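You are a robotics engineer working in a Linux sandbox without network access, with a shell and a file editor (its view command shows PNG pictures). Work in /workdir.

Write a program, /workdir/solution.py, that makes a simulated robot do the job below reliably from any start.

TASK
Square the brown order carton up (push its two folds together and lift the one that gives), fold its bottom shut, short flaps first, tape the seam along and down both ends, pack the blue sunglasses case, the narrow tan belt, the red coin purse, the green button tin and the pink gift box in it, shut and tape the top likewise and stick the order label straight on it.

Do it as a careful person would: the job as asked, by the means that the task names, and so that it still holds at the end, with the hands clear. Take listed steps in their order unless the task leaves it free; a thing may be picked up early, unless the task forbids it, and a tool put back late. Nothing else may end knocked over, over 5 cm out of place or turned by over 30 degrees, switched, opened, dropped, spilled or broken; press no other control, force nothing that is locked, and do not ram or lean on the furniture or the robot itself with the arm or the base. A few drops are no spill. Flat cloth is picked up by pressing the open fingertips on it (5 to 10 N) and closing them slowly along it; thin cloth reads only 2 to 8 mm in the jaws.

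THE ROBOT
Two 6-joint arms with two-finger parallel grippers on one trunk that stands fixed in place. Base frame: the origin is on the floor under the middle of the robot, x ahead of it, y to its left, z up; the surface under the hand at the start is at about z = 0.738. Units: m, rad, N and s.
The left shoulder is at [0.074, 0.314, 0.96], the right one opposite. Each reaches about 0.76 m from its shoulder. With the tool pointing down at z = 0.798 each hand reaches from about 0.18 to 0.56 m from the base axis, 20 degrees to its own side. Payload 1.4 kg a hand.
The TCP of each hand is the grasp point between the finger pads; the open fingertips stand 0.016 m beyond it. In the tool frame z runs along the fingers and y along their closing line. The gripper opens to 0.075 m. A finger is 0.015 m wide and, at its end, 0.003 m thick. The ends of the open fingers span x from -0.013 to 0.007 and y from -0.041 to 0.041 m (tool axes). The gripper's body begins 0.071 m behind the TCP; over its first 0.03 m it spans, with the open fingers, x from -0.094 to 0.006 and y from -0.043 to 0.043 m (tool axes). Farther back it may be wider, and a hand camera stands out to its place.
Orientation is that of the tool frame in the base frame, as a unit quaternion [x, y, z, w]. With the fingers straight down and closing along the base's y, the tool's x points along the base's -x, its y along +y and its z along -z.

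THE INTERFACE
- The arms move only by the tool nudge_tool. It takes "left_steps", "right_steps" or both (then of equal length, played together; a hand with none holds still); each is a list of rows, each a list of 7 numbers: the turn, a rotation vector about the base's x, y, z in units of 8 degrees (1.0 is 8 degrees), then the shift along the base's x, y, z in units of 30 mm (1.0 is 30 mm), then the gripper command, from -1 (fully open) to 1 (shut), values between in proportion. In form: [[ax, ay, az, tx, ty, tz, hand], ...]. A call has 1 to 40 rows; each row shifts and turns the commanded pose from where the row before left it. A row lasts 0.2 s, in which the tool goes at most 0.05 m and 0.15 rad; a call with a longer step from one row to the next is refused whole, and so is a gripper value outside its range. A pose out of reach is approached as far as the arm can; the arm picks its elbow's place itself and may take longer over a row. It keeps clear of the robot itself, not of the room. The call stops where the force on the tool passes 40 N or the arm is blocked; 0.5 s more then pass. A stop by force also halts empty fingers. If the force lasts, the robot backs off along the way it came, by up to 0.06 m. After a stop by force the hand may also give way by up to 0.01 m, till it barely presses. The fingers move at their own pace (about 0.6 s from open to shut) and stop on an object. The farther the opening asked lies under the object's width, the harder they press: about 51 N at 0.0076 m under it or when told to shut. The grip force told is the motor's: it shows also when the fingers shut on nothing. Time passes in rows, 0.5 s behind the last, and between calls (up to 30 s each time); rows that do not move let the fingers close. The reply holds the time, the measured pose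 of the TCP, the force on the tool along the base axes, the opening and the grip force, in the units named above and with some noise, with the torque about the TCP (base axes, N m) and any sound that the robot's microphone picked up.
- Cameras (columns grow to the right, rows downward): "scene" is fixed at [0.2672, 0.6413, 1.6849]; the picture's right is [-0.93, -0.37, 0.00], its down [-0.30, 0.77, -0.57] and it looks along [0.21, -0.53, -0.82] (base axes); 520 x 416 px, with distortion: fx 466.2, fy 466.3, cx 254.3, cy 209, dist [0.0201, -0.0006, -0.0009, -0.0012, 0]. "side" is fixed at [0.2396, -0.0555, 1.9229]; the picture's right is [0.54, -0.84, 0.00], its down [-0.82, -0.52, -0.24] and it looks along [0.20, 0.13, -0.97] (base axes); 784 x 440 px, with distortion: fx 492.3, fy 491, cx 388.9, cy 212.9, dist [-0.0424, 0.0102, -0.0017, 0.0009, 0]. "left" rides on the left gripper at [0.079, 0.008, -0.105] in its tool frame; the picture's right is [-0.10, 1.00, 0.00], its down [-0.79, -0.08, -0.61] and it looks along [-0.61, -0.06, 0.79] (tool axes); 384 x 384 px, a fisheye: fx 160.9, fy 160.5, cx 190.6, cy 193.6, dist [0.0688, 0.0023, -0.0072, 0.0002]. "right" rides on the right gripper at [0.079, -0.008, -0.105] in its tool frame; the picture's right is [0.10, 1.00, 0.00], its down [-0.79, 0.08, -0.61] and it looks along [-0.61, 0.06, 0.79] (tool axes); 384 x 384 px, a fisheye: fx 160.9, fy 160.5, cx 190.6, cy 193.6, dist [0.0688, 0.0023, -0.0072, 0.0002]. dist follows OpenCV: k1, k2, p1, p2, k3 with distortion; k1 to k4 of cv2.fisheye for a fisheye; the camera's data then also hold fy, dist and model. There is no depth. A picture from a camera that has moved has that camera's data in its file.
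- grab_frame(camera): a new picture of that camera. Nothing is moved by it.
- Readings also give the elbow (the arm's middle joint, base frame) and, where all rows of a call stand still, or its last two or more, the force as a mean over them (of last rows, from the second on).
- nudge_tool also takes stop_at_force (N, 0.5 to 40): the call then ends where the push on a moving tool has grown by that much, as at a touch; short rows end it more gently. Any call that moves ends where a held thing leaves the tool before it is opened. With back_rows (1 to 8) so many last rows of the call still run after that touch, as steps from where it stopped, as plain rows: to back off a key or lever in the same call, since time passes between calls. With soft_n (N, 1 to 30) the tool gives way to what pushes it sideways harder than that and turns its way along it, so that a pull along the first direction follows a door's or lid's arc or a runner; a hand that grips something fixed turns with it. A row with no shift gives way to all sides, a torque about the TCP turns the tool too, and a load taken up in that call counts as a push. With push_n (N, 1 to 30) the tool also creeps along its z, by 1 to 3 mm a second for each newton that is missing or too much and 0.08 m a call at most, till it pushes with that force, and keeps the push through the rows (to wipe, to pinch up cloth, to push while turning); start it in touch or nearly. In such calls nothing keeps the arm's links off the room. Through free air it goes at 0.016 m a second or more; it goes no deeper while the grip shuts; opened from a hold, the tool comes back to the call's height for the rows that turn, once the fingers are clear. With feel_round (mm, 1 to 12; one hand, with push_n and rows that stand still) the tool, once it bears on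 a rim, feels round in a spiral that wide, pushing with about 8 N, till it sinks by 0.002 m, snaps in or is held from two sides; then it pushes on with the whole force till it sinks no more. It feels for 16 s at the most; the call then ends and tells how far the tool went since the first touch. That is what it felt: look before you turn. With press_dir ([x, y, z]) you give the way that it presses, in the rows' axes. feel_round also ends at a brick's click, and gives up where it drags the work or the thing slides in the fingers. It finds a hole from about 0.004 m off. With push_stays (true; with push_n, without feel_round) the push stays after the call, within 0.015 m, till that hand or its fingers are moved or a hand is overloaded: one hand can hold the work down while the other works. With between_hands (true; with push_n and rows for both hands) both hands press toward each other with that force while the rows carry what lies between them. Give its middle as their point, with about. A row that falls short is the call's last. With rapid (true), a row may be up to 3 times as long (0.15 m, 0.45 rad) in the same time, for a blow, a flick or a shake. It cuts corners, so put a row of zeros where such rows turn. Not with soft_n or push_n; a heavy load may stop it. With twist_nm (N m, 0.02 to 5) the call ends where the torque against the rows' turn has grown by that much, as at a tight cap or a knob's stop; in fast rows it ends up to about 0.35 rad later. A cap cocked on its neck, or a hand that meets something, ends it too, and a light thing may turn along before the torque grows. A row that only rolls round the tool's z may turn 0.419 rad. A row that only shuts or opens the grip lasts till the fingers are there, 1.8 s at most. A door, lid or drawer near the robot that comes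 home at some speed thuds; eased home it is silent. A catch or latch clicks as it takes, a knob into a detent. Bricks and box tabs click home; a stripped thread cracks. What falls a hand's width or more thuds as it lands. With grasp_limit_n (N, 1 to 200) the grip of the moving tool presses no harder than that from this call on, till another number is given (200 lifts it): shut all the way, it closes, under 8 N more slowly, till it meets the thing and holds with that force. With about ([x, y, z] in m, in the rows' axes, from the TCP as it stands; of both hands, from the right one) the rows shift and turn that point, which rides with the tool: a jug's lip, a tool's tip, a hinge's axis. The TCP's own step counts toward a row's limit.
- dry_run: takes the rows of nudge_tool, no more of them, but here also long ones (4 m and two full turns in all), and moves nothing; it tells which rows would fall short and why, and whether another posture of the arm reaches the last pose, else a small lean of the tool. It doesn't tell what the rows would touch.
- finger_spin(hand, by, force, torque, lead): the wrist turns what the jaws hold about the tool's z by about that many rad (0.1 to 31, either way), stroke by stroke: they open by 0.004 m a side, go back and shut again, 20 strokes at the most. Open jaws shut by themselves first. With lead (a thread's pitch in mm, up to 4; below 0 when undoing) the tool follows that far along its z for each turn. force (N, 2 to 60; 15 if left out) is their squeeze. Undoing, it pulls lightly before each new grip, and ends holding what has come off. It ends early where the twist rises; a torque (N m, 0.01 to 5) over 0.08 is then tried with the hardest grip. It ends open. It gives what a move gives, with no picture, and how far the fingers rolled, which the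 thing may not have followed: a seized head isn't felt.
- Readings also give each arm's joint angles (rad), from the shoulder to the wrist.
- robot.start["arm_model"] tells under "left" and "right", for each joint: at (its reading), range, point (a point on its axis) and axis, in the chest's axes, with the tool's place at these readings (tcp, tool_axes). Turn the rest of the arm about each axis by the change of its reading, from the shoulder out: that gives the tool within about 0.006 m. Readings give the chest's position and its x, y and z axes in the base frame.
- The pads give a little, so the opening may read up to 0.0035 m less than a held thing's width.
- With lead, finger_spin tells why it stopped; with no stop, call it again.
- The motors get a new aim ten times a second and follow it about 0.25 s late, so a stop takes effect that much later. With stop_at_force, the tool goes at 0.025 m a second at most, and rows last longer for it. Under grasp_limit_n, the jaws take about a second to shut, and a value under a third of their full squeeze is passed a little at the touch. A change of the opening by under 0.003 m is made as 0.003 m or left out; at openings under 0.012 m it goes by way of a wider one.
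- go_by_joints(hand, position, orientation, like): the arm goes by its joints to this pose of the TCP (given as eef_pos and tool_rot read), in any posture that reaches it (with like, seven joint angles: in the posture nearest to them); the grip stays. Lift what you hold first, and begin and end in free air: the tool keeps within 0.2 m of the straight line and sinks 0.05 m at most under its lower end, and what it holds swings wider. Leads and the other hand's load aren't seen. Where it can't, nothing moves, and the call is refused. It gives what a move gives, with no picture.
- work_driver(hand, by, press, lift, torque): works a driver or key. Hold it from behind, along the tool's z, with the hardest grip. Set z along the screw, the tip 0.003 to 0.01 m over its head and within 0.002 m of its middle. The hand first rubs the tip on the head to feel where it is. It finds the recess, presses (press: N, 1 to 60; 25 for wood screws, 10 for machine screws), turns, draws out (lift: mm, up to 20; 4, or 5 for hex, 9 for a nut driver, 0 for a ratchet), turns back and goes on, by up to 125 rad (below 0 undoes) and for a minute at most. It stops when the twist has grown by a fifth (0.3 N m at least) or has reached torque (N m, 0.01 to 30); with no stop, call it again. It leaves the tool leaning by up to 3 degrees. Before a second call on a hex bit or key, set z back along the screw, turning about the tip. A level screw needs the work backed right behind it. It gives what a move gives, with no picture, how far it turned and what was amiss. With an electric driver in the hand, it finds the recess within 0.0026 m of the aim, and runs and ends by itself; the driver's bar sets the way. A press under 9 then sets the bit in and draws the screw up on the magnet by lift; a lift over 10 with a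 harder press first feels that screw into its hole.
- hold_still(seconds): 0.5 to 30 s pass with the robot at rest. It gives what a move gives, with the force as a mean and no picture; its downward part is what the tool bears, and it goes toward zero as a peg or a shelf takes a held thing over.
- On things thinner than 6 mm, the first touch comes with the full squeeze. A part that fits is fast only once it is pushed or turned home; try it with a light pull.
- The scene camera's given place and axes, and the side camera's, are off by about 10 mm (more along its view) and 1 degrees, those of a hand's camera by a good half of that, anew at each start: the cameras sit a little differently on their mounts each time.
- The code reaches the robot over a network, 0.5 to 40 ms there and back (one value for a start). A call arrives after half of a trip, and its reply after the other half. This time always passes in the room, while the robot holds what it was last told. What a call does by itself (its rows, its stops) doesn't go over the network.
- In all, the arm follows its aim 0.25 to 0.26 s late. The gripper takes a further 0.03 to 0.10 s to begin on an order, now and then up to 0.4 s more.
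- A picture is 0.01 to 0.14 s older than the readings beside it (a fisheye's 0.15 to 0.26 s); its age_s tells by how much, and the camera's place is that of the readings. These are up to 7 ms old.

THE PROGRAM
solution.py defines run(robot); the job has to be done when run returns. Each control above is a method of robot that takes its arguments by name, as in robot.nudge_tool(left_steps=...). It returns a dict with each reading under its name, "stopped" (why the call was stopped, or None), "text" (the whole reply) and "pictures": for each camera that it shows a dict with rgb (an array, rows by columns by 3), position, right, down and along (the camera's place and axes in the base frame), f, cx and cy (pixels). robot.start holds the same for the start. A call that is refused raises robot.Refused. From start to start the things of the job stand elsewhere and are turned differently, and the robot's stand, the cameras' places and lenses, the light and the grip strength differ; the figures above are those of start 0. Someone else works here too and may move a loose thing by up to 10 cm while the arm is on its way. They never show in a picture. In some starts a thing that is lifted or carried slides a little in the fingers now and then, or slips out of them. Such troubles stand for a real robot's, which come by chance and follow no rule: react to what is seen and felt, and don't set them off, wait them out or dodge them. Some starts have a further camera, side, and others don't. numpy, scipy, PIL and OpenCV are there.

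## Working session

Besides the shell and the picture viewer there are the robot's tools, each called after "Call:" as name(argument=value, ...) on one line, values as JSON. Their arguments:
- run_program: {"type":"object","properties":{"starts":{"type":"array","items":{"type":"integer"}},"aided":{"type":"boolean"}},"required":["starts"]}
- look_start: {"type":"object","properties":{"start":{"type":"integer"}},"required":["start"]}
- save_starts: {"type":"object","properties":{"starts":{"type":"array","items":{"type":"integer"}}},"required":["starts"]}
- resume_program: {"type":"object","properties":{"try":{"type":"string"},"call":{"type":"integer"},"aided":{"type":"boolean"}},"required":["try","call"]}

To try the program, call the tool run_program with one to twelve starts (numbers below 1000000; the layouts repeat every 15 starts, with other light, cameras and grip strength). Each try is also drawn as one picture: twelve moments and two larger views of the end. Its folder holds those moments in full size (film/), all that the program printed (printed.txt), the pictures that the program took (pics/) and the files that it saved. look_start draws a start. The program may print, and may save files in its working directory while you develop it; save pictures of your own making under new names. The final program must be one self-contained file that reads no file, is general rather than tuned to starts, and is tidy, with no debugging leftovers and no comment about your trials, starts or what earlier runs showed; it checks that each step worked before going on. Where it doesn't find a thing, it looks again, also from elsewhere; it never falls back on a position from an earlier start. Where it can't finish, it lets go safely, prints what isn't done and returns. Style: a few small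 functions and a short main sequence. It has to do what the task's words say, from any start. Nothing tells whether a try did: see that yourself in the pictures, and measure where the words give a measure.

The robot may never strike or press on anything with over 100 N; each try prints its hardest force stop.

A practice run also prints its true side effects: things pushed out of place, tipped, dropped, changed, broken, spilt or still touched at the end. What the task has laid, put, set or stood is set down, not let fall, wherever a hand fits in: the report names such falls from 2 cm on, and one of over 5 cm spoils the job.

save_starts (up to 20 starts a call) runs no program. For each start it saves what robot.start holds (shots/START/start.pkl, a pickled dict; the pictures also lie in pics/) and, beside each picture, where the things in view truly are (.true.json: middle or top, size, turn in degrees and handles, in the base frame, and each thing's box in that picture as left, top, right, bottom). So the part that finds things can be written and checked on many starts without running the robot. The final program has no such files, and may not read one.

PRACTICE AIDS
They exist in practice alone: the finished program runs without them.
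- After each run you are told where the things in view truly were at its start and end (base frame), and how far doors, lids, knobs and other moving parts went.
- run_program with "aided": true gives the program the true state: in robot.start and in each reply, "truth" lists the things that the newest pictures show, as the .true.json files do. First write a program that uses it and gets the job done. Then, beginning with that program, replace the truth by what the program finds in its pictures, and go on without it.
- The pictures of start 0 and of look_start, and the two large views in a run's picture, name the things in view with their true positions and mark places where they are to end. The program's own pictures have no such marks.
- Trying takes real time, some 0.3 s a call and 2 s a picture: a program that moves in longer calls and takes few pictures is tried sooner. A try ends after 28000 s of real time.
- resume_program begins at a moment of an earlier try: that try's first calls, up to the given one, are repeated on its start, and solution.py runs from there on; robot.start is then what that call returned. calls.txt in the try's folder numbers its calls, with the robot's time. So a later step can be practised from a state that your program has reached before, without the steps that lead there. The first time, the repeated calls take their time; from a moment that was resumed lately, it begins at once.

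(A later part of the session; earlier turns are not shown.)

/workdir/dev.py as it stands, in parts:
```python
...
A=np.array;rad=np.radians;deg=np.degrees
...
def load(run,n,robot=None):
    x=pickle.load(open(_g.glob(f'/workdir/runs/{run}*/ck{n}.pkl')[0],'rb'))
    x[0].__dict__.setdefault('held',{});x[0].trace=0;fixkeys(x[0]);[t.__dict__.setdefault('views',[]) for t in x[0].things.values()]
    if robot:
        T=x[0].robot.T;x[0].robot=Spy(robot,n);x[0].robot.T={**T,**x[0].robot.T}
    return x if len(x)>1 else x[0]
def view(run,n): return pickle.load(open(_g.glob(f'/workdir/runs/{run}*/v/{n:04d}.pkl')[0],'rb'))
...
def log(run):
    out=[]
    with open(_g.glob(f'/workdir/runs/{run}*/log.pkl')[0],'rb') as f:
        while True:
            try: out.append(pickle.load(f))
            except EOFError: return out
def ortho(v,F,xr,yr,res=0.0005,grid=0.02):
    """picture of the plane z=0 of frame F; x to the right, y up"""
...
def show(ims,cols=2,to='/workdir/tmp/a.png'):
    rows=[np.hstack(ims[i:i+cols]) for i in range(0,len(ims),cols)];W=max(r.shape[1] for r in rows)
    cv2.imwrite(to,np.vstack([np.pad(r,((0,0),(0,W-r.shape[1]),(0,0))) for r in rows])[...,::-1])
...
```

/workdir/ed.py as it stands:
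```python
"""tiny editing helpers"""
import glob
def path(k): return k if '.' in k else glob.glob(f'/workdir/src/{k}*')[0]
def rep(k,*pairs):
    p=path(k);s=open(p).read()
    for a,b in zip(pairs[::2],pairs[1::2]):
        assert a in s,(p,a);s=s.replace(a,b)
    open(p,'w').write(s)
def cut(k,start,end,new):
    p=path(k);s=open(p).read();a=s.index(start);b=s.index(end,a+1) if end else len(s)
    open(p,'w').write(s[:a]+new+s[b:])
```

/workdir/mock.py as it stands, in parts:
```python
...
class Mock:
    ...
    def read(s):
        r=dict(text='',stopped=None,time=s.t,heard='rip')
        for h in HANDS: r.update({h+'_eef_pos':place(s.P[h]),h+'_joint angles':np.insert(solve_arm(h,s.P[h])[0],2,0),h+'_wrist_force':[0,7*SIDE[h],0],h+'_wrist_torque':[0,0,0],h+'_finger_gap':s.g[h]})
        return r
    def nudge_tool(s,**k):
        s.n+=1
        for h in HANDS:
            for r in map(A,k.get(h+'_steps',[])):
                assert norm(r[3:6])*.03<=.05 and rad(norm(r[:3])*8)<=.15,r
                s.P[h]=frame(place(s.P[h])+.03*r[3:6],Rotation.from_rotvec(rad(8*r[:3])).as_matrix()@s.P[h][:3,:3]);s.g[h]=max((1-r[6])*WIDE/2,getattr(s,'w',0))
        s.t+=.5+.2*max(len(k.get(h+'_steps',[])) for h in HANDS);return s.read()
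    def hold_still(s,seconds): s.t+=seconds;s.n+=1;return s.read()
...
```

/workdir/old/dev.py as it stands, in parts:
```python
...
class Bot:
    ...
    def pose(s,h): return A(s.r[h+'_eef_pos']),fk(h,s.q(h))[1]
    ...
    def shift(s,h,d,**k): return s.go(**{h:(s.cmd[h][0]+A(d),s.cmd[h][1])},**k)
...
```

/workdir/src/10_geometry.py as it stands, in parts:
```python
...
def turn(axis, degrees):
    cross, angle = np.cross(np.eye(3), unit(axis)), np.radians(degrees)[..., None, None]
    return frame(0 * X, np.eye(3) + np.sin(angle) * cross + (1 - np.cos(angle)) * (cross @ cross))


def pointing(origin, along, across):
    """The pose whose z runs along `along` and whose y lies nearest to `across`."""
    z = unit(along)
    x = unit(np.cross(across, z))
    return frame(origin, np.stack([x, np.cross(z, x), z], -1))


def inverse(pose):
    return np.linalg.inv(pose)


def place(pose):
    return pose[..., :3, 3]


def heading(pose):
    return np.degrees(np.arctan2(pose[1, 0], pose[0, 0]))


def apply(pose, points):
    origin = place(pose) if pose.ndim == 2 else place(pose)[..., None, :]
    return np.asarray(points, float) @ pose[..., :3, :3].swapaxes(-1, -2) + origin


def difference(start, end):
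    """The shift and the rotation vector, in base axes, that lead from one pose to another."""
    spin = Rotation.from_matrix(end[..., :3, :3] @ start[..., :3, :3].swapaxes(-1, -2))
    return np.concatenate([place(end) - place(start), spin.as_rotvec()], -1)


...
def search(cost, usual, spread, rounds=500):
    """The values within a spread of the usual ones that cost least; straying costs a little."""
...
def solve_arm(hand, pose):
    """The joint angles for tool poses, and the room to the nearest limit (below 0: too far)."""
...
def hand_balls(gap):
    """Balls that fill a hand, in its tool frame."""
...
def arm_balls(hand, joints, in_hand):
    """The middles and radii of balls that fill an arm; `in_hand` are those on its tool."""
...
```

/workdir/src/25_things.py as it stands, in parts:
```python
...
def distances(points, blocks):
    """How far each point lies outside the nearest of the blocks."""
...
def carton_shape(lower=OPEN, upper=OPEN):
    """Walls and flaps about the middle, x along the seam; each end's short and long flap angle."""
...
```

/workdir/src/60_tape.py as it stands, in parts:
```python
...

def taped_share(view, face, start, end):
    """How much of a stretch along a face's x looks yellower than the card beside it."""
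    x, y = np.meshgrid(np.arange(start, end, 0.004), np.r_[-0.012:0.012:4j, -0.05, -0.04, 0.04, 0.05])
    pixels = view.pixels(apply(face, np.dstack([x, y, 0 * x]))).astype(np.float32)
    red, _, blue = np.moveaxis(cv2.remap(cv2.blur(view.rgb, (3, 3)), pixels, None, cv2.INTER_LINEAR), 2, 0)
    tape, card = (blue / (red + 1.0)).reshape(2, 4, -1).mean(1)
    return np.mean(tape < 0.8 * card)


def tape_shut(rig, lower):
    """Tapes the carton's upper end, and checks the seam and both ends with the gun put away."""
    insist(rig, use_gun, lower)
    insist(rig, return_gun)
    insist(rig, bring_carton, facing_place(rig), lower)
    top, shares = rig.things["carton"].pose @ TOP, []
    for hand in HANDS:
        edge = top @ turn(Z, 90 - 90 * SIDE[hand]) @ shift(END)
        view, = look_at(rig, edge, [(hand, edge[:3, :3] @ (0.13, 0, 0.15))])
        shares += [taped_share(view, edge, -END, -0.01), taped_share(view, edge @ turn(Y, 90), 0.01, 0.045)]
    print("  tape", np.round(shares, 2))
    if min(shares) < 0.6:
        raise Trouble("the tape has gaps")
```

```bash
cd /workdir && cat > tmp/k.py <<'E'
from dev import *
run=sys.argv[1];rig=load(run,32);mm=lambda v:(A(v)*1000).round().astype(int)
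for e in log(run):
    T=e['truth']
    if e['n'] in map(int,sys.argv[2:]) and 'left wall' in T and 'right wall' in T:
        a,b=apply(rig.gauge,[T['left wall']['centre'],T['right wall']['centre']]);C=pointing((a+b)/2,Z,np.cross(Z,a-b))
        print(e['n'],place(C),'%.0f'%heading(C),*[(mm(place(inverse(C)@e['felt'][h]@FINGERTIP)),mm(place(inverse(C)@e['pose'][h]@FINGERTIP))) for h in HANDS])
        for h in HANDS:
            M,R=arm_balls(h,solve_arm(h,e['felt'][h])[0],hand_balls(0));d=distances(M,[(C@p,s) for p,s in carton_shape(OPEN,SHUT).blocks])-R
            print('    ',h,[(int(i)-12,int(1000*d[i]),mm(apply(inverse(C),M[i])).tolist()) for i in np.argsort(d)[:5]])
E
./py tmp/k.py 091_start57 275 276 297 298 308 309| sed 's/array//g'
```

```text
297 [0.457 0.011 0.877] 98 (([133,  59,  27]), ([129,  60,  30])) (([-117,   66,   26]), ([-113,   65,   28]))
     left [(12, 4, [131, 65, 31]), (0, 7, [134, 66, 29]), (13, 9, [137, 65, 43]), (18, 10, [137, 52, 30]), (6, 13, [139, 54, 28])]
     right [(18, -4, [-122, 61, 30]), (1, -2, [-125, 78, 33]), (12, -2, [-119, 72, 22]), (6, -2, [-119, 62, 32]), (0, 0, [-117, 73, 25])]
298 [0.46  0.016 0.877] 99 (([136,  58,  28]), ([135,  61,  30])) (([-109,   91,   27]), ([-106,   91,   28]))
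     left [(12, 7, [133, 64, 33]), (0, 10, [136, 65, 30]), (13, 11, [140, 63, 44]), (18, 12, [139, 51, 31]), (6, 15, [142, 52, 29])]
     right [(7, -4, [-122, 87, 47]), (18, -4, [-114, 87, 31]), (6, -3, [-112, 88, 34]), (19, -1, [-127, 84, 41]), (8, 4, [-132, 86, 59])]
308 [0.463 0.01  0.877] 99 (([134,  59,  28]), ([131,  61,  30])) (([-117,   66,   25]), ([-111,   66,   28]))
     left [(12, 5, [131, 66, 32]), (0, 8, [134, 67, 29]), (13, 9, [137, 65, 43]), (18, 10, [137, 53, 31]), (6, 13, [140, 54, 28])]
     right [(18, -4, [-121, 61, 29]), (1, -3, [-125, 79, 32]), (12, -1, [-119, 72, 21]), (6, -1, [-119, 62, 32]), (7, 0, [-129, 61, 45])]
309 [0.466 0.014 0.877] 101 (([138,  60,  28]), ([140,  61,  30])) (([-102,  103,   27]), ([-100,  100,   28]))
     left [(12, 10, [136, 66, 32]), (0, 13, [139, 67, 30]), (13, 14, [143, 65, 43]), (18, 14, [141, 53, 31]), (6, 17, [144, 54, 29])]
     right [(19, 3, [-120, 96, 41]), (7, 5, [-115, 98, 47]), (20, 5, [-133, 94, 51]), (8, 6, [-125, 98, 59]), (18, 6, [-107, 98, 31])]
```

```bash
cd /workdir && cat > tmp/k.py <<'E'
from dev import *
import re,glob
ims=[]
for run in ('091_start56','091_start55','091_start62'):
    L=open(f'runs/{run}/out.txt').read().split('\n');i=[k for k,l in enumerate(L) if l.startswith('  tape')][0];n=int(re.search(r'\d+',L[i+1])[0])
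    for m in (n-3,n):
        v=view(run,m);ims.append(ortho(v,v.things['carton'].pose@TOP,(-.14,.14),(-.07,.07),.0005))
show(ims,2)
E
./py tmp/k.py
```

```text
(no output)
```

View /workdir/tmp/a.png

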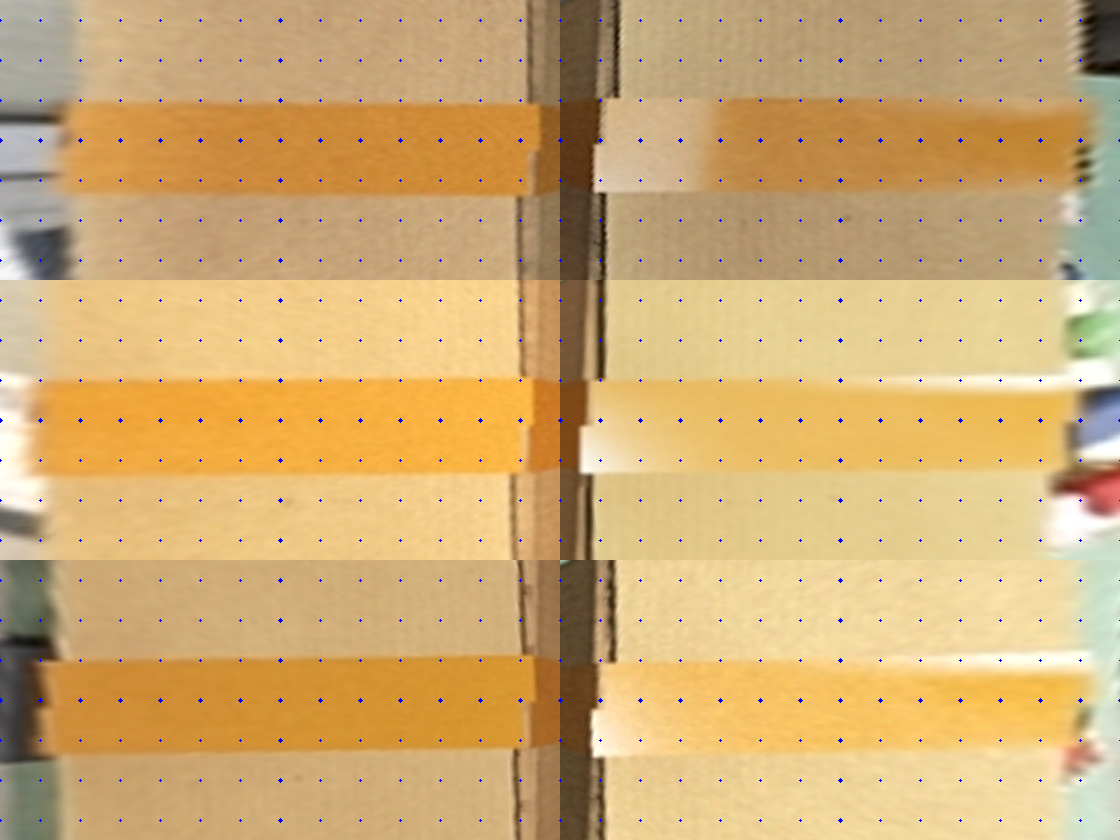

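```bash
cd /workdir && cat > tmp/e.py <<'E'
from ed import *
cut('60','def taped_share','def tape_shut','''def taped_share(view, face, start, end):
    """How much of a stretch along a face's x is yellower or shinier than the card beside it."""
    x, y = np.meshgrid(np.arange(start, end, 0.004), np.r_[-0.012:0.012:4j, -0.05, -0.04, 0.04, 0.05])
    pixels = view.pixels(apply(face, np.dstack([x, y, 0 * x]))).astype(np.float32)
    colours = cv2.remap(cv2.blur(view.rgb, (3, 3)), pixels, None, cv2.INTER_LINEAR)
    tape, card = colours.reshape(2, 4, -1, 3).mean(1) + 1
    red, _, blue = (tape / card).T
    return np.mean((blue < 0.85 * red) | (blue > 1.1))


''')
E
./py tmp/e.py; cat > tmp/k.py <<'E'
from dev import *
import re,glob
for d in sorted(glob.glob('runs/091*')+glob.glob('runs/082*')):
    run=d[5:];L=open(f'{d}/out.txt').read().split('\n');o=[]
    for i in [k for k,l in enumerate(L) if l.startswith('  tape')]:
        n=int(re.search(r'\d+',L[i+1])[0]);sh=[]
        for m,hand in zip((n-3,n),HANDS):
            v=view(run,m);edge=v.things['carton'].pose@TOP@turn(Z,90-90*SIDE[hand])@shift(END)
            sh+=[taped_share(v,edge,-END,-.01),taped_share(v,edge@turn(Y,90),.01,.045)]
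        o.append(np.round(sh,2))
    if o:print(run,*o)
E
./py tmp/k.py; for s in 58 61; do echo == $s; grep -B12 -A6 -m1 -E "thud|limit at 70" runs/091_start$s/out.txt | cut -c1-200; done
```

```text
082_start15 [1. 1. 1. 1.] [1. 1. 1. 1.]
082_start19 [1.   1.   0.86 1.  ] [1.   1.   0.86 1.  ]
082_start20 [1.   1.   0.93 1.  ] [1. 1. 1. 1.]
082_start22 [1. 1. 1. 1.]
082_start23 [1.   1.   0.86 1.  ]
082_start25 [1.   1.   0.93 1.  ] [1. 1. 1. 1.]
082_start26 [1.  1.  0.9 1. ]
082_start32 [1. 1. 1. 1.] [1.   1.   0.97 1.  ]
091_start55 [1.   1.   0.86 1.  ] [1.  1.  0.9 1. ]
091_start56 [1.   1.   0.93 1.  ]
091_start58 [1. 1. 1. 1.]
091_start59 [1. 1. 1. 1.] [1. 1. 1. 1.]
091_start60 [1. 1. 1. 1.] [1. 1. 1. 1.]
091_start61 [1. 1. 1. 1.]
091_start62 [1.  1.  0.9 1. ] [1.  1.  0.9 1. ]
091_start64 [1. 1. 1. 1.] [1. 1. 1. 1.]
091_start65 [1.   1.   0.97 1.  ] [1. 1. 1. 1.]
== 58
  [0.69]  see 615 tape 0.69  [ 0.621 -0.047] 154  moved 2 
  [0.72]  [0.72]  see 615 carton 0.71  [0.474 0.024] 154 skew -2 moved 1 err [-1 -1  0] [-0.  -0.   0.4]
  # 621 ['heard: rip']
  # 622 ['heard: rip, snap, rip']
  # 623 ['heard: rip']
  # 625 ['heard: rip']
  # 627 ['heard: rip, rip']
  # 630 ['heard: rip, rip']
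  # 631 ['heard: rip, rip']
  # 634 ['heard: rip']
  # 638 ['heard: rip']
  # 639 ['heard: snap, rip, snap, rip, snap, rip, snap']
  # 643 ['heard: thud']
647 DONE use_gun L[ 1  1 -1] R[ 1  0 -1] | btf=90 fbf=90 ftf=90 ltf=91 rtf=89 [0.476, 0.14, 0.791] 12.0 90 
CK 647 t=1219
  see 653 tape gun 0.71  [ 0.457 -0.214] -46  moved 10 
  [0.77]  [0.77]  see 656 tape gun 0.72  [ 0.458 -0.214] -46  moved 1 err [-3  6  0] [0.  0.  1.2]
  see 669 tape gun 0.77  [ 0.53  -0.297] -2  moved 2 
669 DONE return_gun L[ 1  0 -1] R[-2  0 -1] | btf=90 fbf=90 ftf=90 ltf=91 lw=87 rtf=89 [0.476, 0.14, 0.791] 12.0 90 
== 61
412 DONE pack L[ 4 -4  2] R[0 0 0] | lw=87 rbf=90 [0.514, -0.042, 0.793] -87.0 90 
    case[-32 -38  16] t3
CK 412 t=723
STEP 9 packing the belt
  see 418 belt 0.86  [0.401 0.324] 66  moved 1 err [-3 -2  0] [0.  0.  0.6]
  [0.89]  [0.90]  see 421 belt 0.85  [0.401 0.322] 61  moved 2 err [-3 -4  0] [0. 0. 1.]
428 DONE pack L[ 1 -1 -1] R[0 0 0] | bbf=90 rbf=90 [0.514, -0.049, 0.793] -88.0 90 
    case[-31 -40  15] t3 belt[-66  41  13] t0
CK 428 t=760
STEP 10 packing the gift box
  see 434 gift box 0.93  [0.535 0.217] 136  moved 4 err [ 1 -2  0] [ 0.   0.  -0.2]
  [0.91]  [0.91]  see 437 gift box 0.90  [0.533 0.218] 137  moved 2 err [-2 -1  0] [0.  0.  0.5]
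  # 442 ['stopped in row 22 (left hand): the force on the tool passed its limit at 70 N (the readings are from after the stop); the commanded pose is now the measured one']
TROUBLE 442 a move was stopped: stopped in row 22 (left hand): the force on the tool passed its limit at 70 N (the readings are from after the stop); the commanded pose is now the measured one ['pack'
442   state L[-1  2  2] R[0 0 0] | bbf=90 fbf=90 lbf=90 ltf=13 lw=87 [0.515, -0.054, 0.793] -87.0 90 
Trying again: a move was stopped: stopped in row 22 (left hand): the force on the tool passed its limit at 70 N (the readings are from after the stop); the commanded pose is now the measured one.
  see 454 gift box 0.95  [0.536 0.218] 135  moved 3 err [ 0 -1  0] [ 0.   0.  -1.6]
  [0.91]  [0.91]  see 457 gift box 0.90  [0.536 0.217] 135  moved 1 err [-1 -2  0] [ 0.   0.  -0.9]
464 DONE pack L[-3  2 -3] R[0 0 0] | bbf=90 lbf=90 ltf=21 lw=87 [0.507, -0.059, 0.793] -89.0 90 
```

```bash
cd /workdir && ./py tmp/l.py 091_start58 612 647 g | cut -c1-170; echo; ./py tmp/l.py 091_start59 585 625 g | cut -c1-170 | tail -32; grep "#" runs/091_start59/out.txt | tail -12 | tr '\n' ' '
```

```text
612 L[140 -157 146] F[0 -1 0] R[-163 1 52] F[-2 -2 -3] btf=53 ftf=51 ltf=92 lw=87 rtf=88 | C [0 -1 0] [0 0 -1]
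613 L[113 -32 149] F[-1 0 1] R[-164 1 52] F[-1 0 -3] btf=53 ftf=51 ltf=92 lw=87 rtf=88 | C [0 -1 0] [0 0 -1]
616 L[58 1 83] F[3 -1 -1] R[-163 1 52] F[-1 -2 -4] btf=53 ftf=51 ltf=92 lw=87 rtf=88 | C [0 -1 0] [0 0 0]
617 L[58 1 83] F[2 -1 0] R[-166 -2 -16] F[4 3 -5] btf=53 ftf=51 ltf=92 lw=87 rtf=88 | C [0 -1 0] [0 0 0]
618 L[65 -1 -1] F[-2 -1 17] R[-167 -2 -16] F[3 2 -4] ltf=92 lw=87 | C [0 -1 0] [0 0 0]
619 L[65 -1 -1] F[-2 -1 15] R[-154 1 -70] F[2 1 -4] ltf=92 lw=87 | C [0 -1 0] [0 0 0]
620 L[64 0 0] F[1 -1 18] R[-135 1 -74] F[-5 -2 -4] ltf=92 lw=87 | C [0 -1 0] [0 0 0]
621 L[63 -2 1] F[3 -1 16] R[-123 -3 -73] F[-6 1 -5] ltf=92 lw=87 | C [0 -1 0] [0 0 0]
622 L[63 -2 1] F[3 -2 15] R[-123 2 -15] F[-8 -2 -5] ltf=92 lw=87 | C [0 -1 0] [0 0 0]
623 L[64 0 0] F[-1 -1 15] R[-133 3 -4] F[-4 -1 -4] ltf=92 lw=87 | C [0 -1 0] [0 0 0]
624 L[65 0 -1] F[-2 -1 17] R[-129 2 17] F[-2 -2 -3] ltf=92 lw=87 | C [0 -1 0] [0 0 0]
625 L[65 0 -1] F[-3 -1 16] R[-121 1 18] F[-5 -3 0] ltf=92 lw=87 | C [0 -1 0] [0 0 0]
626 L[65 0 -1] F[-3 -1 15] R[-100 3 16] F[-2 -2 6] ltf=92 lw=87 | C [0 -1 0] [0 0 0]
627 L[65 0 -1] F[-2 -1 14] R[-50 1 16] F[-2 -1 7] ltf=92 lw=87 | C [0 -1 0] [0 0 0]
628 L[97 2 54] F[-1 0 0] R[-50 1 16] F[-2 -1 7] ltf=92 lw=87 | C [0 -1 0] [0 0 0]
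629 L[306 -289 205] F[0 0 -1] R[-50 1 16] F[-3 -1 7] ltf=92 | C [0 -1 0] [0 0 0]
630 L[306 -290 205] F[0 0 -1] R[8 3 16] F[-2 -1 6] ltf=92 lw=87 | C [0 -1 0] [0 0 0]
631 L[306 -290 205] F[1 0 0] R[65 4 15] F[-1 1 4] ltf=92 lw=87 | C [0 -1 0] [0 0 0]
632 L[-7 -48 66] F[5 2 0] R[66 5 15] F[-1 -1 5] ltf=92 lw=87 | C [0 -1 0] [0 0 0]
633 L[-8 -52 -2] F[-4 -1 20] R[65 5 15] F[0 1 6] ltf=92 lw=87 | C [0 -1 0] [0 0 0]
634 L[-8 -52 -2] F[-2 -1 20] R[100 5 15] F[-1 1 4] ltf=92 lw=87 | C [0 -1 0] [0 0 0]
635 L[-8 -52 -2] F[-2 1 19] R[121 -1 19] F[0 1 -1] ltf=92 lw=87 | C [0 -1 0] [0 0 0]
636 L[-8 -52 -2] F[-2 1 19] R[140 -1 10] F[0 0 -3] ltf=92 lw=87 | C [0 -1 0] [0 0 0]
637 L[-8 -51 -2] F[-3 -1 18] R[137 3 -10] F[3 0 -4] ltf=92 lw=87 | C [0 -1 0] [0 0 0]
638 L[-7 -50 -2] F[-4 0 20] R[129 5 -15] F[10 0 -2] ltf=92 lw=87 | C [0 -1 0] [0 0 0]
639 L[-7 -50 -2] F[-4 1 19] R[129 -5 -71] F[11 1 0] ltf=92 lw=87 | C [0 -1 0] [0 0 0]
640 L[-8 -51 -2] F[-3 0 19] R[141 -1 -81] F[0 1 -2] ltf=92 lw=87 | C [0 -1 0] [0 0 0]
641 L[-8 -51 -2] F[-3 0 19] R[194 6 42] F[1 1 -6] ltf=92 lw=87 | C [0 -1 0] [0 0 0]
642 L[-8 -53 60] F[-1 0 -4] R[194 6 42] F[0 0 -5] ltf=92 lw=87 | C [5 -8 32] [0 0 0]
643 L[-8 -52 63] F[-1 1 -1] R[-215 314 -14] F[-1 -1 -4] ltf=91 | C [-13 -34 0] [0 0 37]
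644 L[-8 -52 63] F[0 -1 -1] R[-215 312 -61] F[0 1 -4] ltf=91 | C [-13 -34 0] [0 0 37]
645 L[-8 -52 63] F[-1 -1 -1] R[-210 314 -83] F[3 1 3] ltf=91 | C [-13 -34 0] [0 0 37]
646 L[-8 -52 63] F[0 0 -1] R[-214 313 -77] F[1 2 0] ltf=91 | C [-13 -34 0] [0 0 37]
647 L[-8 -52 63] F[0 -1 -1] R[-196 303 -2] F[-1 0 -1] ltf=91 | C [-13 -34 0] [0 0 37]

585 L[-31 -47 -5] F[0 0 16] R[193 -5 38] F[1 0 -6] ltf=92 | C [-3 2 1] [0 0 0]
586 L[-34 -43 62] F[0 0 0] R[193 -4 38] F[0 0 -5] ltf=92 | C [-3 2 1] [0 0 0]
587 L[-34 -43 62] F[0 1 -2] R[-200 437 -22] F[1 0 -4] ltf=92 | C [-3 2 1] [0 0 0]
588 L[-34 -43 62] F[1 -1 -1] R[-203 434 -68] F[0 0 -3] ltf=92 | C [-3 2 1] [0 0 0]
589 L[-34 -43 62] F[0 0 -1] R[-202 437 -79] F[2 1 7] ltf=92 | C [-3 2 1] [0 0 0]
590 L[-34 -43 62] F[1 0 -1] R[-202 435 -82] F[1 1 1] ltf=92 | C [-3 2 1] [0 0 0]
591 L[-34 -43 62] F[1 0 -1] R[-186 420 -9] F[-2 -1 -1] ltf=92 | C [-3 2 1] [0 0 0]
592 L[-34 -43 62] F[0 0 -1] R[-98 515 6] F[-3 0 0] ltf=92 | C [-3 2 1] [0 0 0]
595 L[-34 -43 62] F[-1 0 0] R[-136 386 91] F[-1 -1 0] ltf=92 | C [-3 2 1] [0 0 0]
598 L[-34 -43 62] F[0 0 0] R[49 154 -110] F[-2 -1 0] ltf=92 | C [-3 2 1] [0 0 0]
601 L[-34 -43 62] F[0 0 -1] R[28 171 -182] F[0 0 1] ltf=92 | C [-3 2 1] [0 0 0]
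602 L[-34 -43 62] F[0 -1 -1] R[30 172 -183] F[0 -1 1] ltf=92 | C [-3 2 1] [0 0 0]
603 L[-34 -43 62] F[0 1 -1] R[30 171 -173] F[-1 0 -4] ltf=92 | C [-3 2 1] [0 0 0]
604 L[-34 -43 62] F[0 1 0] R[41 429 -171] F[1 1 -3] ltf=92 | C [-3 2 1] [0 0 0]
605 L[-34 -43 62] F[0 1 -1] R[44 430 -181] F[-1 1 5] ltf=92 | C [-3 2 1] [0 0 0]
606 L[-34 -43 62] F[0 0 0] R[43 430 -182] F[-1 0 1] ltf=92 | C [-3 2 1] [0 0 0]
607 L[-34 -43 62] F[0 1 -1] R[70 436 -111] F[-1 0 -1] ltf=92 | C [-3 2 1] [0 0 0]
608 L[-34 -43 62] F[0 0 0] R[-35 556 1] F[2 0 -1] ltf=92 | C [-3 2 1] [0 0 0]
611 L[-34 -43 62] F[-1 0 -1] R[11 469 14] F[0 0 1] ltf=92 | C [-3 2 1] [0 0 0]
614 L[85 -192 182] F[-2 -2 1] R[11 468 14] F[-1 0 0] ltf=92 lw=87 | C [-3 2 1] [0 0 0]
617 L[85 -192 182] F[-1 -2 0] R[46 285 97] F[-2 -1 1] ltf=92 lw=87 | C [-3 2 1] [0 0 0]
620 L[22 165 -28] F[0 0 2] R[-230 154 97] F[1 -2 2] ltf=92 lw=87 | C [13 -1 1] [0 0 68]
621 L[22 165 -28] F[0 0 1] R[-92 24 -122] F[-1 -1 1] ltf=92 lw=87 | C [13 -1 1] [0 0 68]
622 L[6 131 -21] F[6 11 5] R[-82 52 -125] F[-3 -10 -1] ltf=92 lw=87 | C [10 -5 1] [0 0 70]
623 L[126 47 -22] F[12 -2 6] R[-60 198 -123] F[-8 2 3] ltf=92 lw=87 | C [-6 -9 1] [0 0 -4]
624 L[158 52 -27] F[0 -1 -1] R[-92 196 -123] F[1 0 1] ltf=92 lw=87 | C [-7 -8 1] [0 0 -3]
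625 L[205 58 148] F[0 0 -1] R[-92 195 -124] F[0 0 1] ltf=92 lw=87 | C [-7 -8 1] [0 0 -3]
  # 237 ['heard: snap']   # 565 ['heard: rip']   # 566 ['heard: rip, snap, rip']   # 567 ['heard: rip']   # 570 ['heard: rip']   # 571 ['heard: rip']   # 574 ['heard: rip, rip']   # 575 ['heard: rip']   # 578 ['heard: rip']   # 582 ['heard: rip']   # 583 ['heard: snap, rip, snap, rip, snap, rip, rip']   # 585 ['heard: snap'] 
```

```bash
cd /workdir && cat > tmp/k.py <<'E'
from dev import *
for e in log(sys.argv[1]):
    if int(sys.argv[2])<=e['n']<=int(sys.argv[3]): print(e['n'],'%.1f'%e['r']['time'],[(k,t['centre'],t.get('tilt')) for k,t in e['truth'].items() if k in sys.argv[4].split(',')],e['r']['left_wrist_force'],e['r']['right_wrist_force'])
E
./py tmp/k.py 091_start58 640 644 "brown order carton,left wall,back wall,right wall,front top flap,back top flap,left top flap"; ls runs/091_start58/film; for r in runs/091*; do grep "heard" $r/out.txt | sed "s/.*# //;s/\['heard: //;s/'\]//;s/rip/r/g;s/snap/S/g;s/, //g" | tr '\n' ' ' | cut -c1-330; echo; done
```

```text
640 1200.7 [('brown order carton', [0.506, 0.111, 0.791], 90), ('front top flap', [0.487, 0.072, 0.842], None), ('left top flap', [0.401, 0.067, 0.836], None), ('back top flap', [0.456, -0.009, 0.842], None), ('left wall', [0.362, 0.084, 0.791], None)] [2.6, -1.1, 19.4] [-0.5, -1.0, -2.1]
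641 1205.2 [('brown order carton', [0.506, 0.111, 0.791], 90), ('front top flap', [0.487, 0.072, 0.842], None), ('left top flap', [0.401, 0.067, 0.836], None), ('back top flap', [0.456, -0.009, 0.842], None), ('left wall', [0.362, 0.084, 0.791], None)] [2.9, -0.9, 19.2] [-0.8, -0.5, -5.6]
642 1207.8 [('brown order carton', [0.503, 0.129, 0.856], 105), ('front top flap', [0.489, 0.076, 0.893], None), ('left top flap', [0.402, 0.071, 0.893], None), ('back top flap', [0.457, -0.002, 0.87], None), ('left wall', [0.359, 0.1, 0.858], None)] [0.7, -0.5, -4.1] [0.2, 0.2, -4.9]
643 1212.8 [('brown order carton', [0.476, 0.14, 0.791], 90), ('front top flap', [0.485, 0.098, 0.842], None), ('back top flap', [0.51, 0.014, 0.842], None), ('left top flap', [0.42, 0.041, 0.836], None), ('right wall', [0.617, 0.082, 0.791], None), ('back wall', [0.519, -0.028, 0.791], None)] [0.8, -1.0, -1.4] [1.0, 0.2, -4.3]
644 1214.9 [('brown order carton', [0.476, 0.14, 0.791], 90), ('front top flap', [0.485, 0.098, 0.842], None), ('back top flap', [0.51, 0.014, 0.842], None), ('left top flap', [0.42, 0.041, 0.836], None), ('right wall', [0.617, 0.082, 0.791], None), ('back wall', [0.519, -0.028, 0.791], None)] [0.1, 0.8, -1.2] [-0.2, -0.7, -3.6]
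00_0s.png
01_58s.png
02_126s.png
03_181s.png
04_265s.png
05_363s.png
06_561s.png
07_768s.png
08_954s.png
09_1119s.png
10_1264s.png
11_1275s.png
219 r 222 r 224 rr 227 rr 228 r 231 r 232 r 235 r 236 Sr 238 S 554 r 555 rSr 556 r 558 r 560 r 562 r 563 rr 564 r 567 r 568 r 571 r 572 rSrr 574 S 

229 r 233 r 234 rr 237 rr 238 r 241 r 242 r 244 r 246 rSr 248 S 379 r 383 r 384 rr 387 rr 388 r 391 r 392 r 395 r 396 r 398 S 

219 r 220 r 222 r 224 r 227 rr 228 r 229 r 231 r 232 r 235 r 236 rSr 238 S 

229 r 230 r 232 r 234 rr 237 rr 238 r 241 r 242 r 245 r 246 Sr 248 S 621 r 622 rSr 623 r 625 r 627 rr 630 rr 631 rr 634 r 638 r 639 SrSrSrS 643 thud 

218 r 219 r 221 r 223 rr 226 rrr 227 r 230 r 231 r 234 r 235 Sr 237 S 565 r 566 rSr 567 r 570 r 571 r 574 rr 575 r 578 r 582 r 583 SrSrSrr 585 S 

218 r 219 r 222 r 223 rr 226 rr 227 r 230 r 231 r 234 r 235 r 237 S 612 r 613 rSr 614 r 616 r 618 rr 621 rr 622 r 625 r 626 r 629 r 630 SrSrr 632 S 

249 r 250 r 252 r 254 r 255 r 257 rr 258 r 261 r 262 r 265 rS 266 r 268 S 

240 r 241 r 243 r 245 rr 248 rr 249 r 252 r 253 r 256 r 257 Sr 259 S 575 r 576 rSr 580 r 581 r 584 rrr 585 rr 588 r 589 r 592 r 593 rSrr 595 S 

263 r 267 r 268 rr 271 rr 272 rr 275 r 276 r 279 r 280 r 282 S 

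233 r 234 r 236 r 238 rr 241 rr 242 rr 245 r 246 r 248 r 249 r 250 Sr 252 S 613 r 614 rSr 615 r 618 r 619 r 622 rr 623 rr 626 r 627 r 630 r 631 SrSrSrr 633 S 

232 r 235 r 237 rr 240 rr 241 r 244 r 245 r 248 r 249 Sr 251 S 578 r 579 rSr 580 r 583 r 584 r 587 rr 588 r 591 r 592 r 595 r 596 SrSrSrSr 598 S 
```

```bash
cd /workdir && cat > tmp/k.py <<'E'
from dev import *
import re,glob
ims=[]
for run in ('091_start59','091_start55','091_start65'):
    L=open(f'runs/{run}/out.txt').read().split('\n')
    for i in [k for k,l in enumerate(L) if l.startswith('  tape')]:
      n=int(re.search(r'\d+',L[i+1])[0])
      for m,s in ((n-3,1),(n,-1)):
        v=view(run,m);im=ortho(v,v.things['carton'].pose@shift(s*.123)@turn(Z,90*s)@turn(X,90),(-.06,.06),(-.07,.07),.0004,0)
        ims.append(np.clip(im*(150/np.median(im[100:250,:,0])),0,255).astype(np.uint8))
show(ims,4)
E
./py tmp/k.py
```

```text
(no output)
```

View /workdir/tmp/a.png

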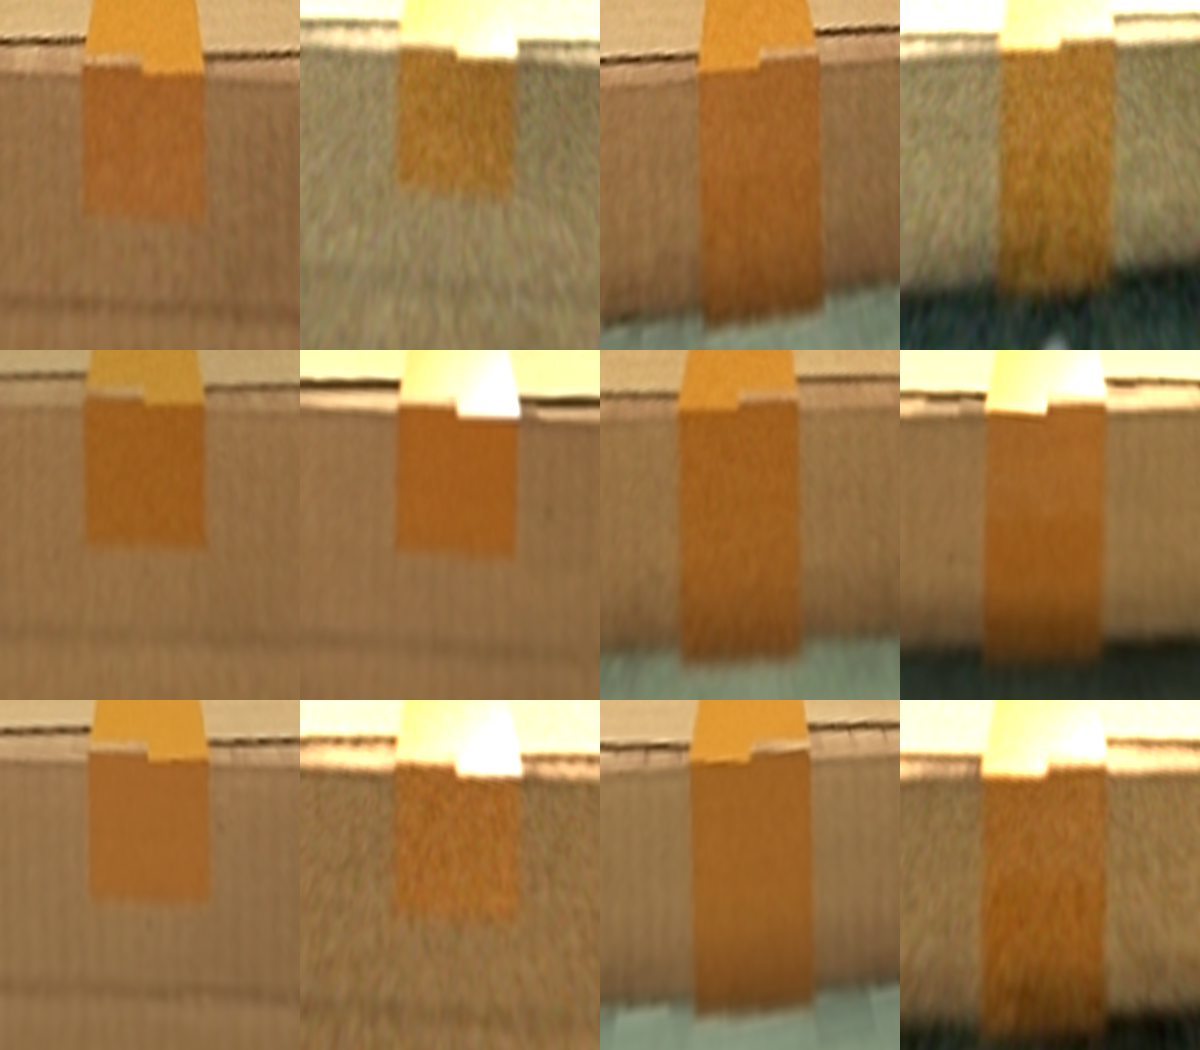

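```bash
cd /workdir && ls runs/091_start58/ck* | tr '\n' ' '; cat > solution.py <<'E'
import sys; sys.path.insert(0,'/workdir')
from seq import *
def run(robot):
    def T(r): return [(t['centre'],t['tilt']) for t in r['truth'] if t['name']=='brown order carton'],r['left_eef_pos'],r['left_wrist_force'],r['left_finger_gap'],r.get('heard')
    with open('out.txt','w',1) as f, contextlib.redirect_stdout(f):
        print(T(robot.start))
        for c in ('scene','left'): cv2.imwrite(f'a_{c}.png',robot.grab_frame(camera=c)['pictures'][c]['rgb'][...,::-1])
        L=[e for e in log('091_start58') if e['n'] in (641,642)];d=difference(L[0]['sent'][LEFT],L[1]['sent'][LEFT]);print(d)
        for i in range(4):
            print(T(robot.nudge_tool(left_steps=[[*(deg(d[3:])/8/12),*(d[:3]/.03/12),1]]*3)))
        for c in ('scene','left'): cv2.imwrite(f'b_{c}.png',robot.grab_frame(camera=c)['pictures'][c]['rgb'][...,::-1])
        for i in range(3): print(T(robot.hold_still(seconds=2)))
E
```

```text
runs/091_start58/ck102.pkl runs/091_start58/ck121.pkl runs/091_start58/ck183.pkl runs/091_start58/ck254.pkl runs/091_start58/ck276.pkl runs/091_start58/ck304.pkl runs/091_start58/ck310.pkl runs/091_start58/ck32.pkl runs/091_start58/ck336.pkl runs/091_start58/ck361.pkl runs/091_start58/ck388.pkl runs/091_start58/ck404.pkl runs/091_start58/ck420.pkl runs/091_start58/ck436.pkl runs/091_start58/ck452.pkl runs/091_start58/ck468.pkl runs/091_start58/ck494.pkl runs/091_start58/ck513.pkl runs/091_start58/ck565.pkl runs/091_start58/ck647.pkl runs/091_start58/ck669.pkl runs/091_start58/ck76.pkl 
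```

Call:
resume_program(try="091_start58", call=641, aided=true)

```text
start 58: the program ran to its end; ended at 1218 s after 11 calls; force stops 0; side effects: ord gun is still touched; picture: runs/092_start58/film.png
truly, at the start (base frame, m): brown order carton middle [0.526, 0.122, 0.741], turned -92.0 degrees; blue sunglasses case middle [0.587, 0.422, 0.76], turned 101.0 degrees; brown order carton inside top [0.482, 0.123, 0.827], turned -92.0 degrees; narrow tan belt middle [0.514, 0.361, 0.757], turned 98.0 degrees; red coin purse middle [0.667, 0.474, 0.755], turned 103.0 degrees; green button tin middle [0.499, 0.459, 0.754], turned 118.0 degrees; pink gift box middle [0.681, 0.38, 0.758], turned 92.0 degrees; order label middle [0.55, -0.449, 0.814], turned -92.0 degrees; brown order carton back bottom flap middle [0.428, -0.045, 0.75], turned to 0.0 degrees (shut 90.0, open 0.0); brown order carton front bottom flap middle [0.433, 0.125, 0.741], turned to 0.0 degrees (shut 90.0, open 0.0); brown order carton back wall middle [0.522, -0.048, 0.75], turned to 178.0 degrees (shut 90.0, open 0.0); brown order carton left bottom flap middle [0.438, 0.16, 0.747], turned to 0.0 degrees (shut 90.0, open 0.0); brown order carton left wall middle [0.527, 0.157, 0.747], turned to 2.0 degrees (shut 90.0, open 0.0); brown order carton back top flap middle [0.616, -0.05, 0.75], turned to 0.0 degrees (shut 90.0, open 0.0); red tape gun middle [0.541, -0.288, 0.768], turned -2.0 degrees; brown order carton front top flap middle [0.62, 0.12, 0.741], turned to 0.0 degrees (shut 90.0, open 0.0)
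truly, at the end (base frame, m): brown order carton middle [0.508, 0.125, 0.791], turned -26.0 degrees; blue sunglasses case middle [0.513, 0.071, 0.763], turned 157.0 degrees; brown order carton inside top [0.47, 0.047, 0.747], turned -26.0 degrees; narrow tan belt middle [0.513, -0.015, 0.76], turned 89.0 degrees; red coin purse middle [0.508, 0.074, 0.792], turned 157.0 degrees; green button tin middle [0.512, -0.015, 0.785], turned 94.0 degrees; pink gift box middle [0.455, 0.009, 0.757], turned -23.0 degrees; order label middle [0.55, -0.449, 0.814], turned -92.0 degrees; red tape gun middle [0.274, 0.107, 1.024], turned -44.0 degrees; brown order carton front top flap middle [0.489, 0.086, 0.842], turned to 90.2 degrees (shut 90.0, open 0.0); brown order carton back top flap middle [0.457, 0.005, 0.842], turned to 90.2 degrees (shut 90.0, open 0.0); brown order carton left top flap middle [0.403, 0.081, 0.836], turned to 92.0 degrees (shut 90.0, open 0.0); brown order carton front bottom flap middle [0.489, 0.086, 0.741], turned to 90.0 degrees (shut 90.0, open 0.0); brown order carton left wall middle [0.363, 0.099, 0.791], turned to 87.7 degrees (shut 90.0, open 0.0); brown order carton back wall middle [0.438, -0.034, 0.791], turned to 92.3 degrees (shut 90.0, open 0.0); brown order carton left bottom flap middle [0.403, 0.081, 0.744], turned to 89.7 degrees (shut 90.0, open 0.0)
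truly, parts that move: brown order carton back bottom flap turns from 90 (shut) to 0 (open) degrees: 0 at the start, 0 to 90.4 on the way, 90 at the end; brown order carton front bottom flap turns from 90 (shut) to 0 (open) degrees: 0 at the start, 0 to 90.4 on the way, 90 at the end; brown order carton back wall turns from 90 (shut) to 0 (open) degrees: 178 at the start, 45 to 178 on the way, 92.3 at the end; brown order carton left bottom flap turns from 90 (shut) to 0 (open) degrees: 0 at the start, 0 to 152.6 on the way, 89.7 at the end; brown order carton left wall turns from 90 (shut) to 0 (open) degrees: 2 at the start, 2 to 135 on the way, 87.7 at the end; brown order carton back top flap turns from 90 (shut) to 0 (open) degrees: 0 at the start, -0.4 to 90.3 on the way, 90.2 at the end; brown order carton front top flap turns from 90 (shut) to 0 (open) degrees: 0 at the start, -1.3 to 90.2 on the way, 90.2 at the end; brown order carton left top flap turns from 90 (shut) to 0 (open) degrees: 0 at the start, 0 to 151.4 on the way, 92 at the end
```

```bash
cd /workdir && cat runs/092_start58/out.txt; ./py -c "
import cv2,numpy as np
r=lambda n:cv2.resize(cv2.imread('runs/092_start58/%s.png'%n),(750 if 'scene' in n else 600,600),interpolation=2)
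cv2.imwrite('tmp/a.png',np.vstack([np.hstack([r(k+'_scene'),r(k+'_left')]) for k in 'ab']))"
```

```text
([([0.506, 0.111, 0.791], 90)], [0.4987, 0.0878, 0.8489], [1.8, -0.4, 19.0], 0.0, None)
[-0.004 -0.027  0.109 -0.223  0.065  0.027]
([([0.506, 0.114, 0.791], 90)], [0.4993, 0.0917, 0.8529], [1.1, -5.1, 5.6], 0.0, None)
([([0.508, 0.125, 0.794], 91)], [0.5004, 0.0992, 0.8589], [2.0, -0.6, -3.5], 0.0, None)
([([0.508, 0.125, 0.791], 90)], [0.4982, 0.0939, 0.8883], [3.5, -0.3, -0.6], 0.0, None)
([([0.508, 0.125, 0.791], 90)], [0.4979, 0.0863, 0.9176], [-3.9, -0.9, -0.2], 0.0, None)
([([0.508, 0.125, 0.791], 90)], [0.4978, 0.0858, 0.9179], [0.5, 0.0, -0.5], 0.0, None)
([([0.508, 0.125, 0.791], 90)], [0.4978, 0.0858, 0.9179], [-0.3, 0.0, -0.1], 0.0, None)
([([0.508, 0.125, 0.791], 90)], [0.4978, 0.0858, 0.9179], [-0.4, -0.6, -0.3], 0.0, None)
```

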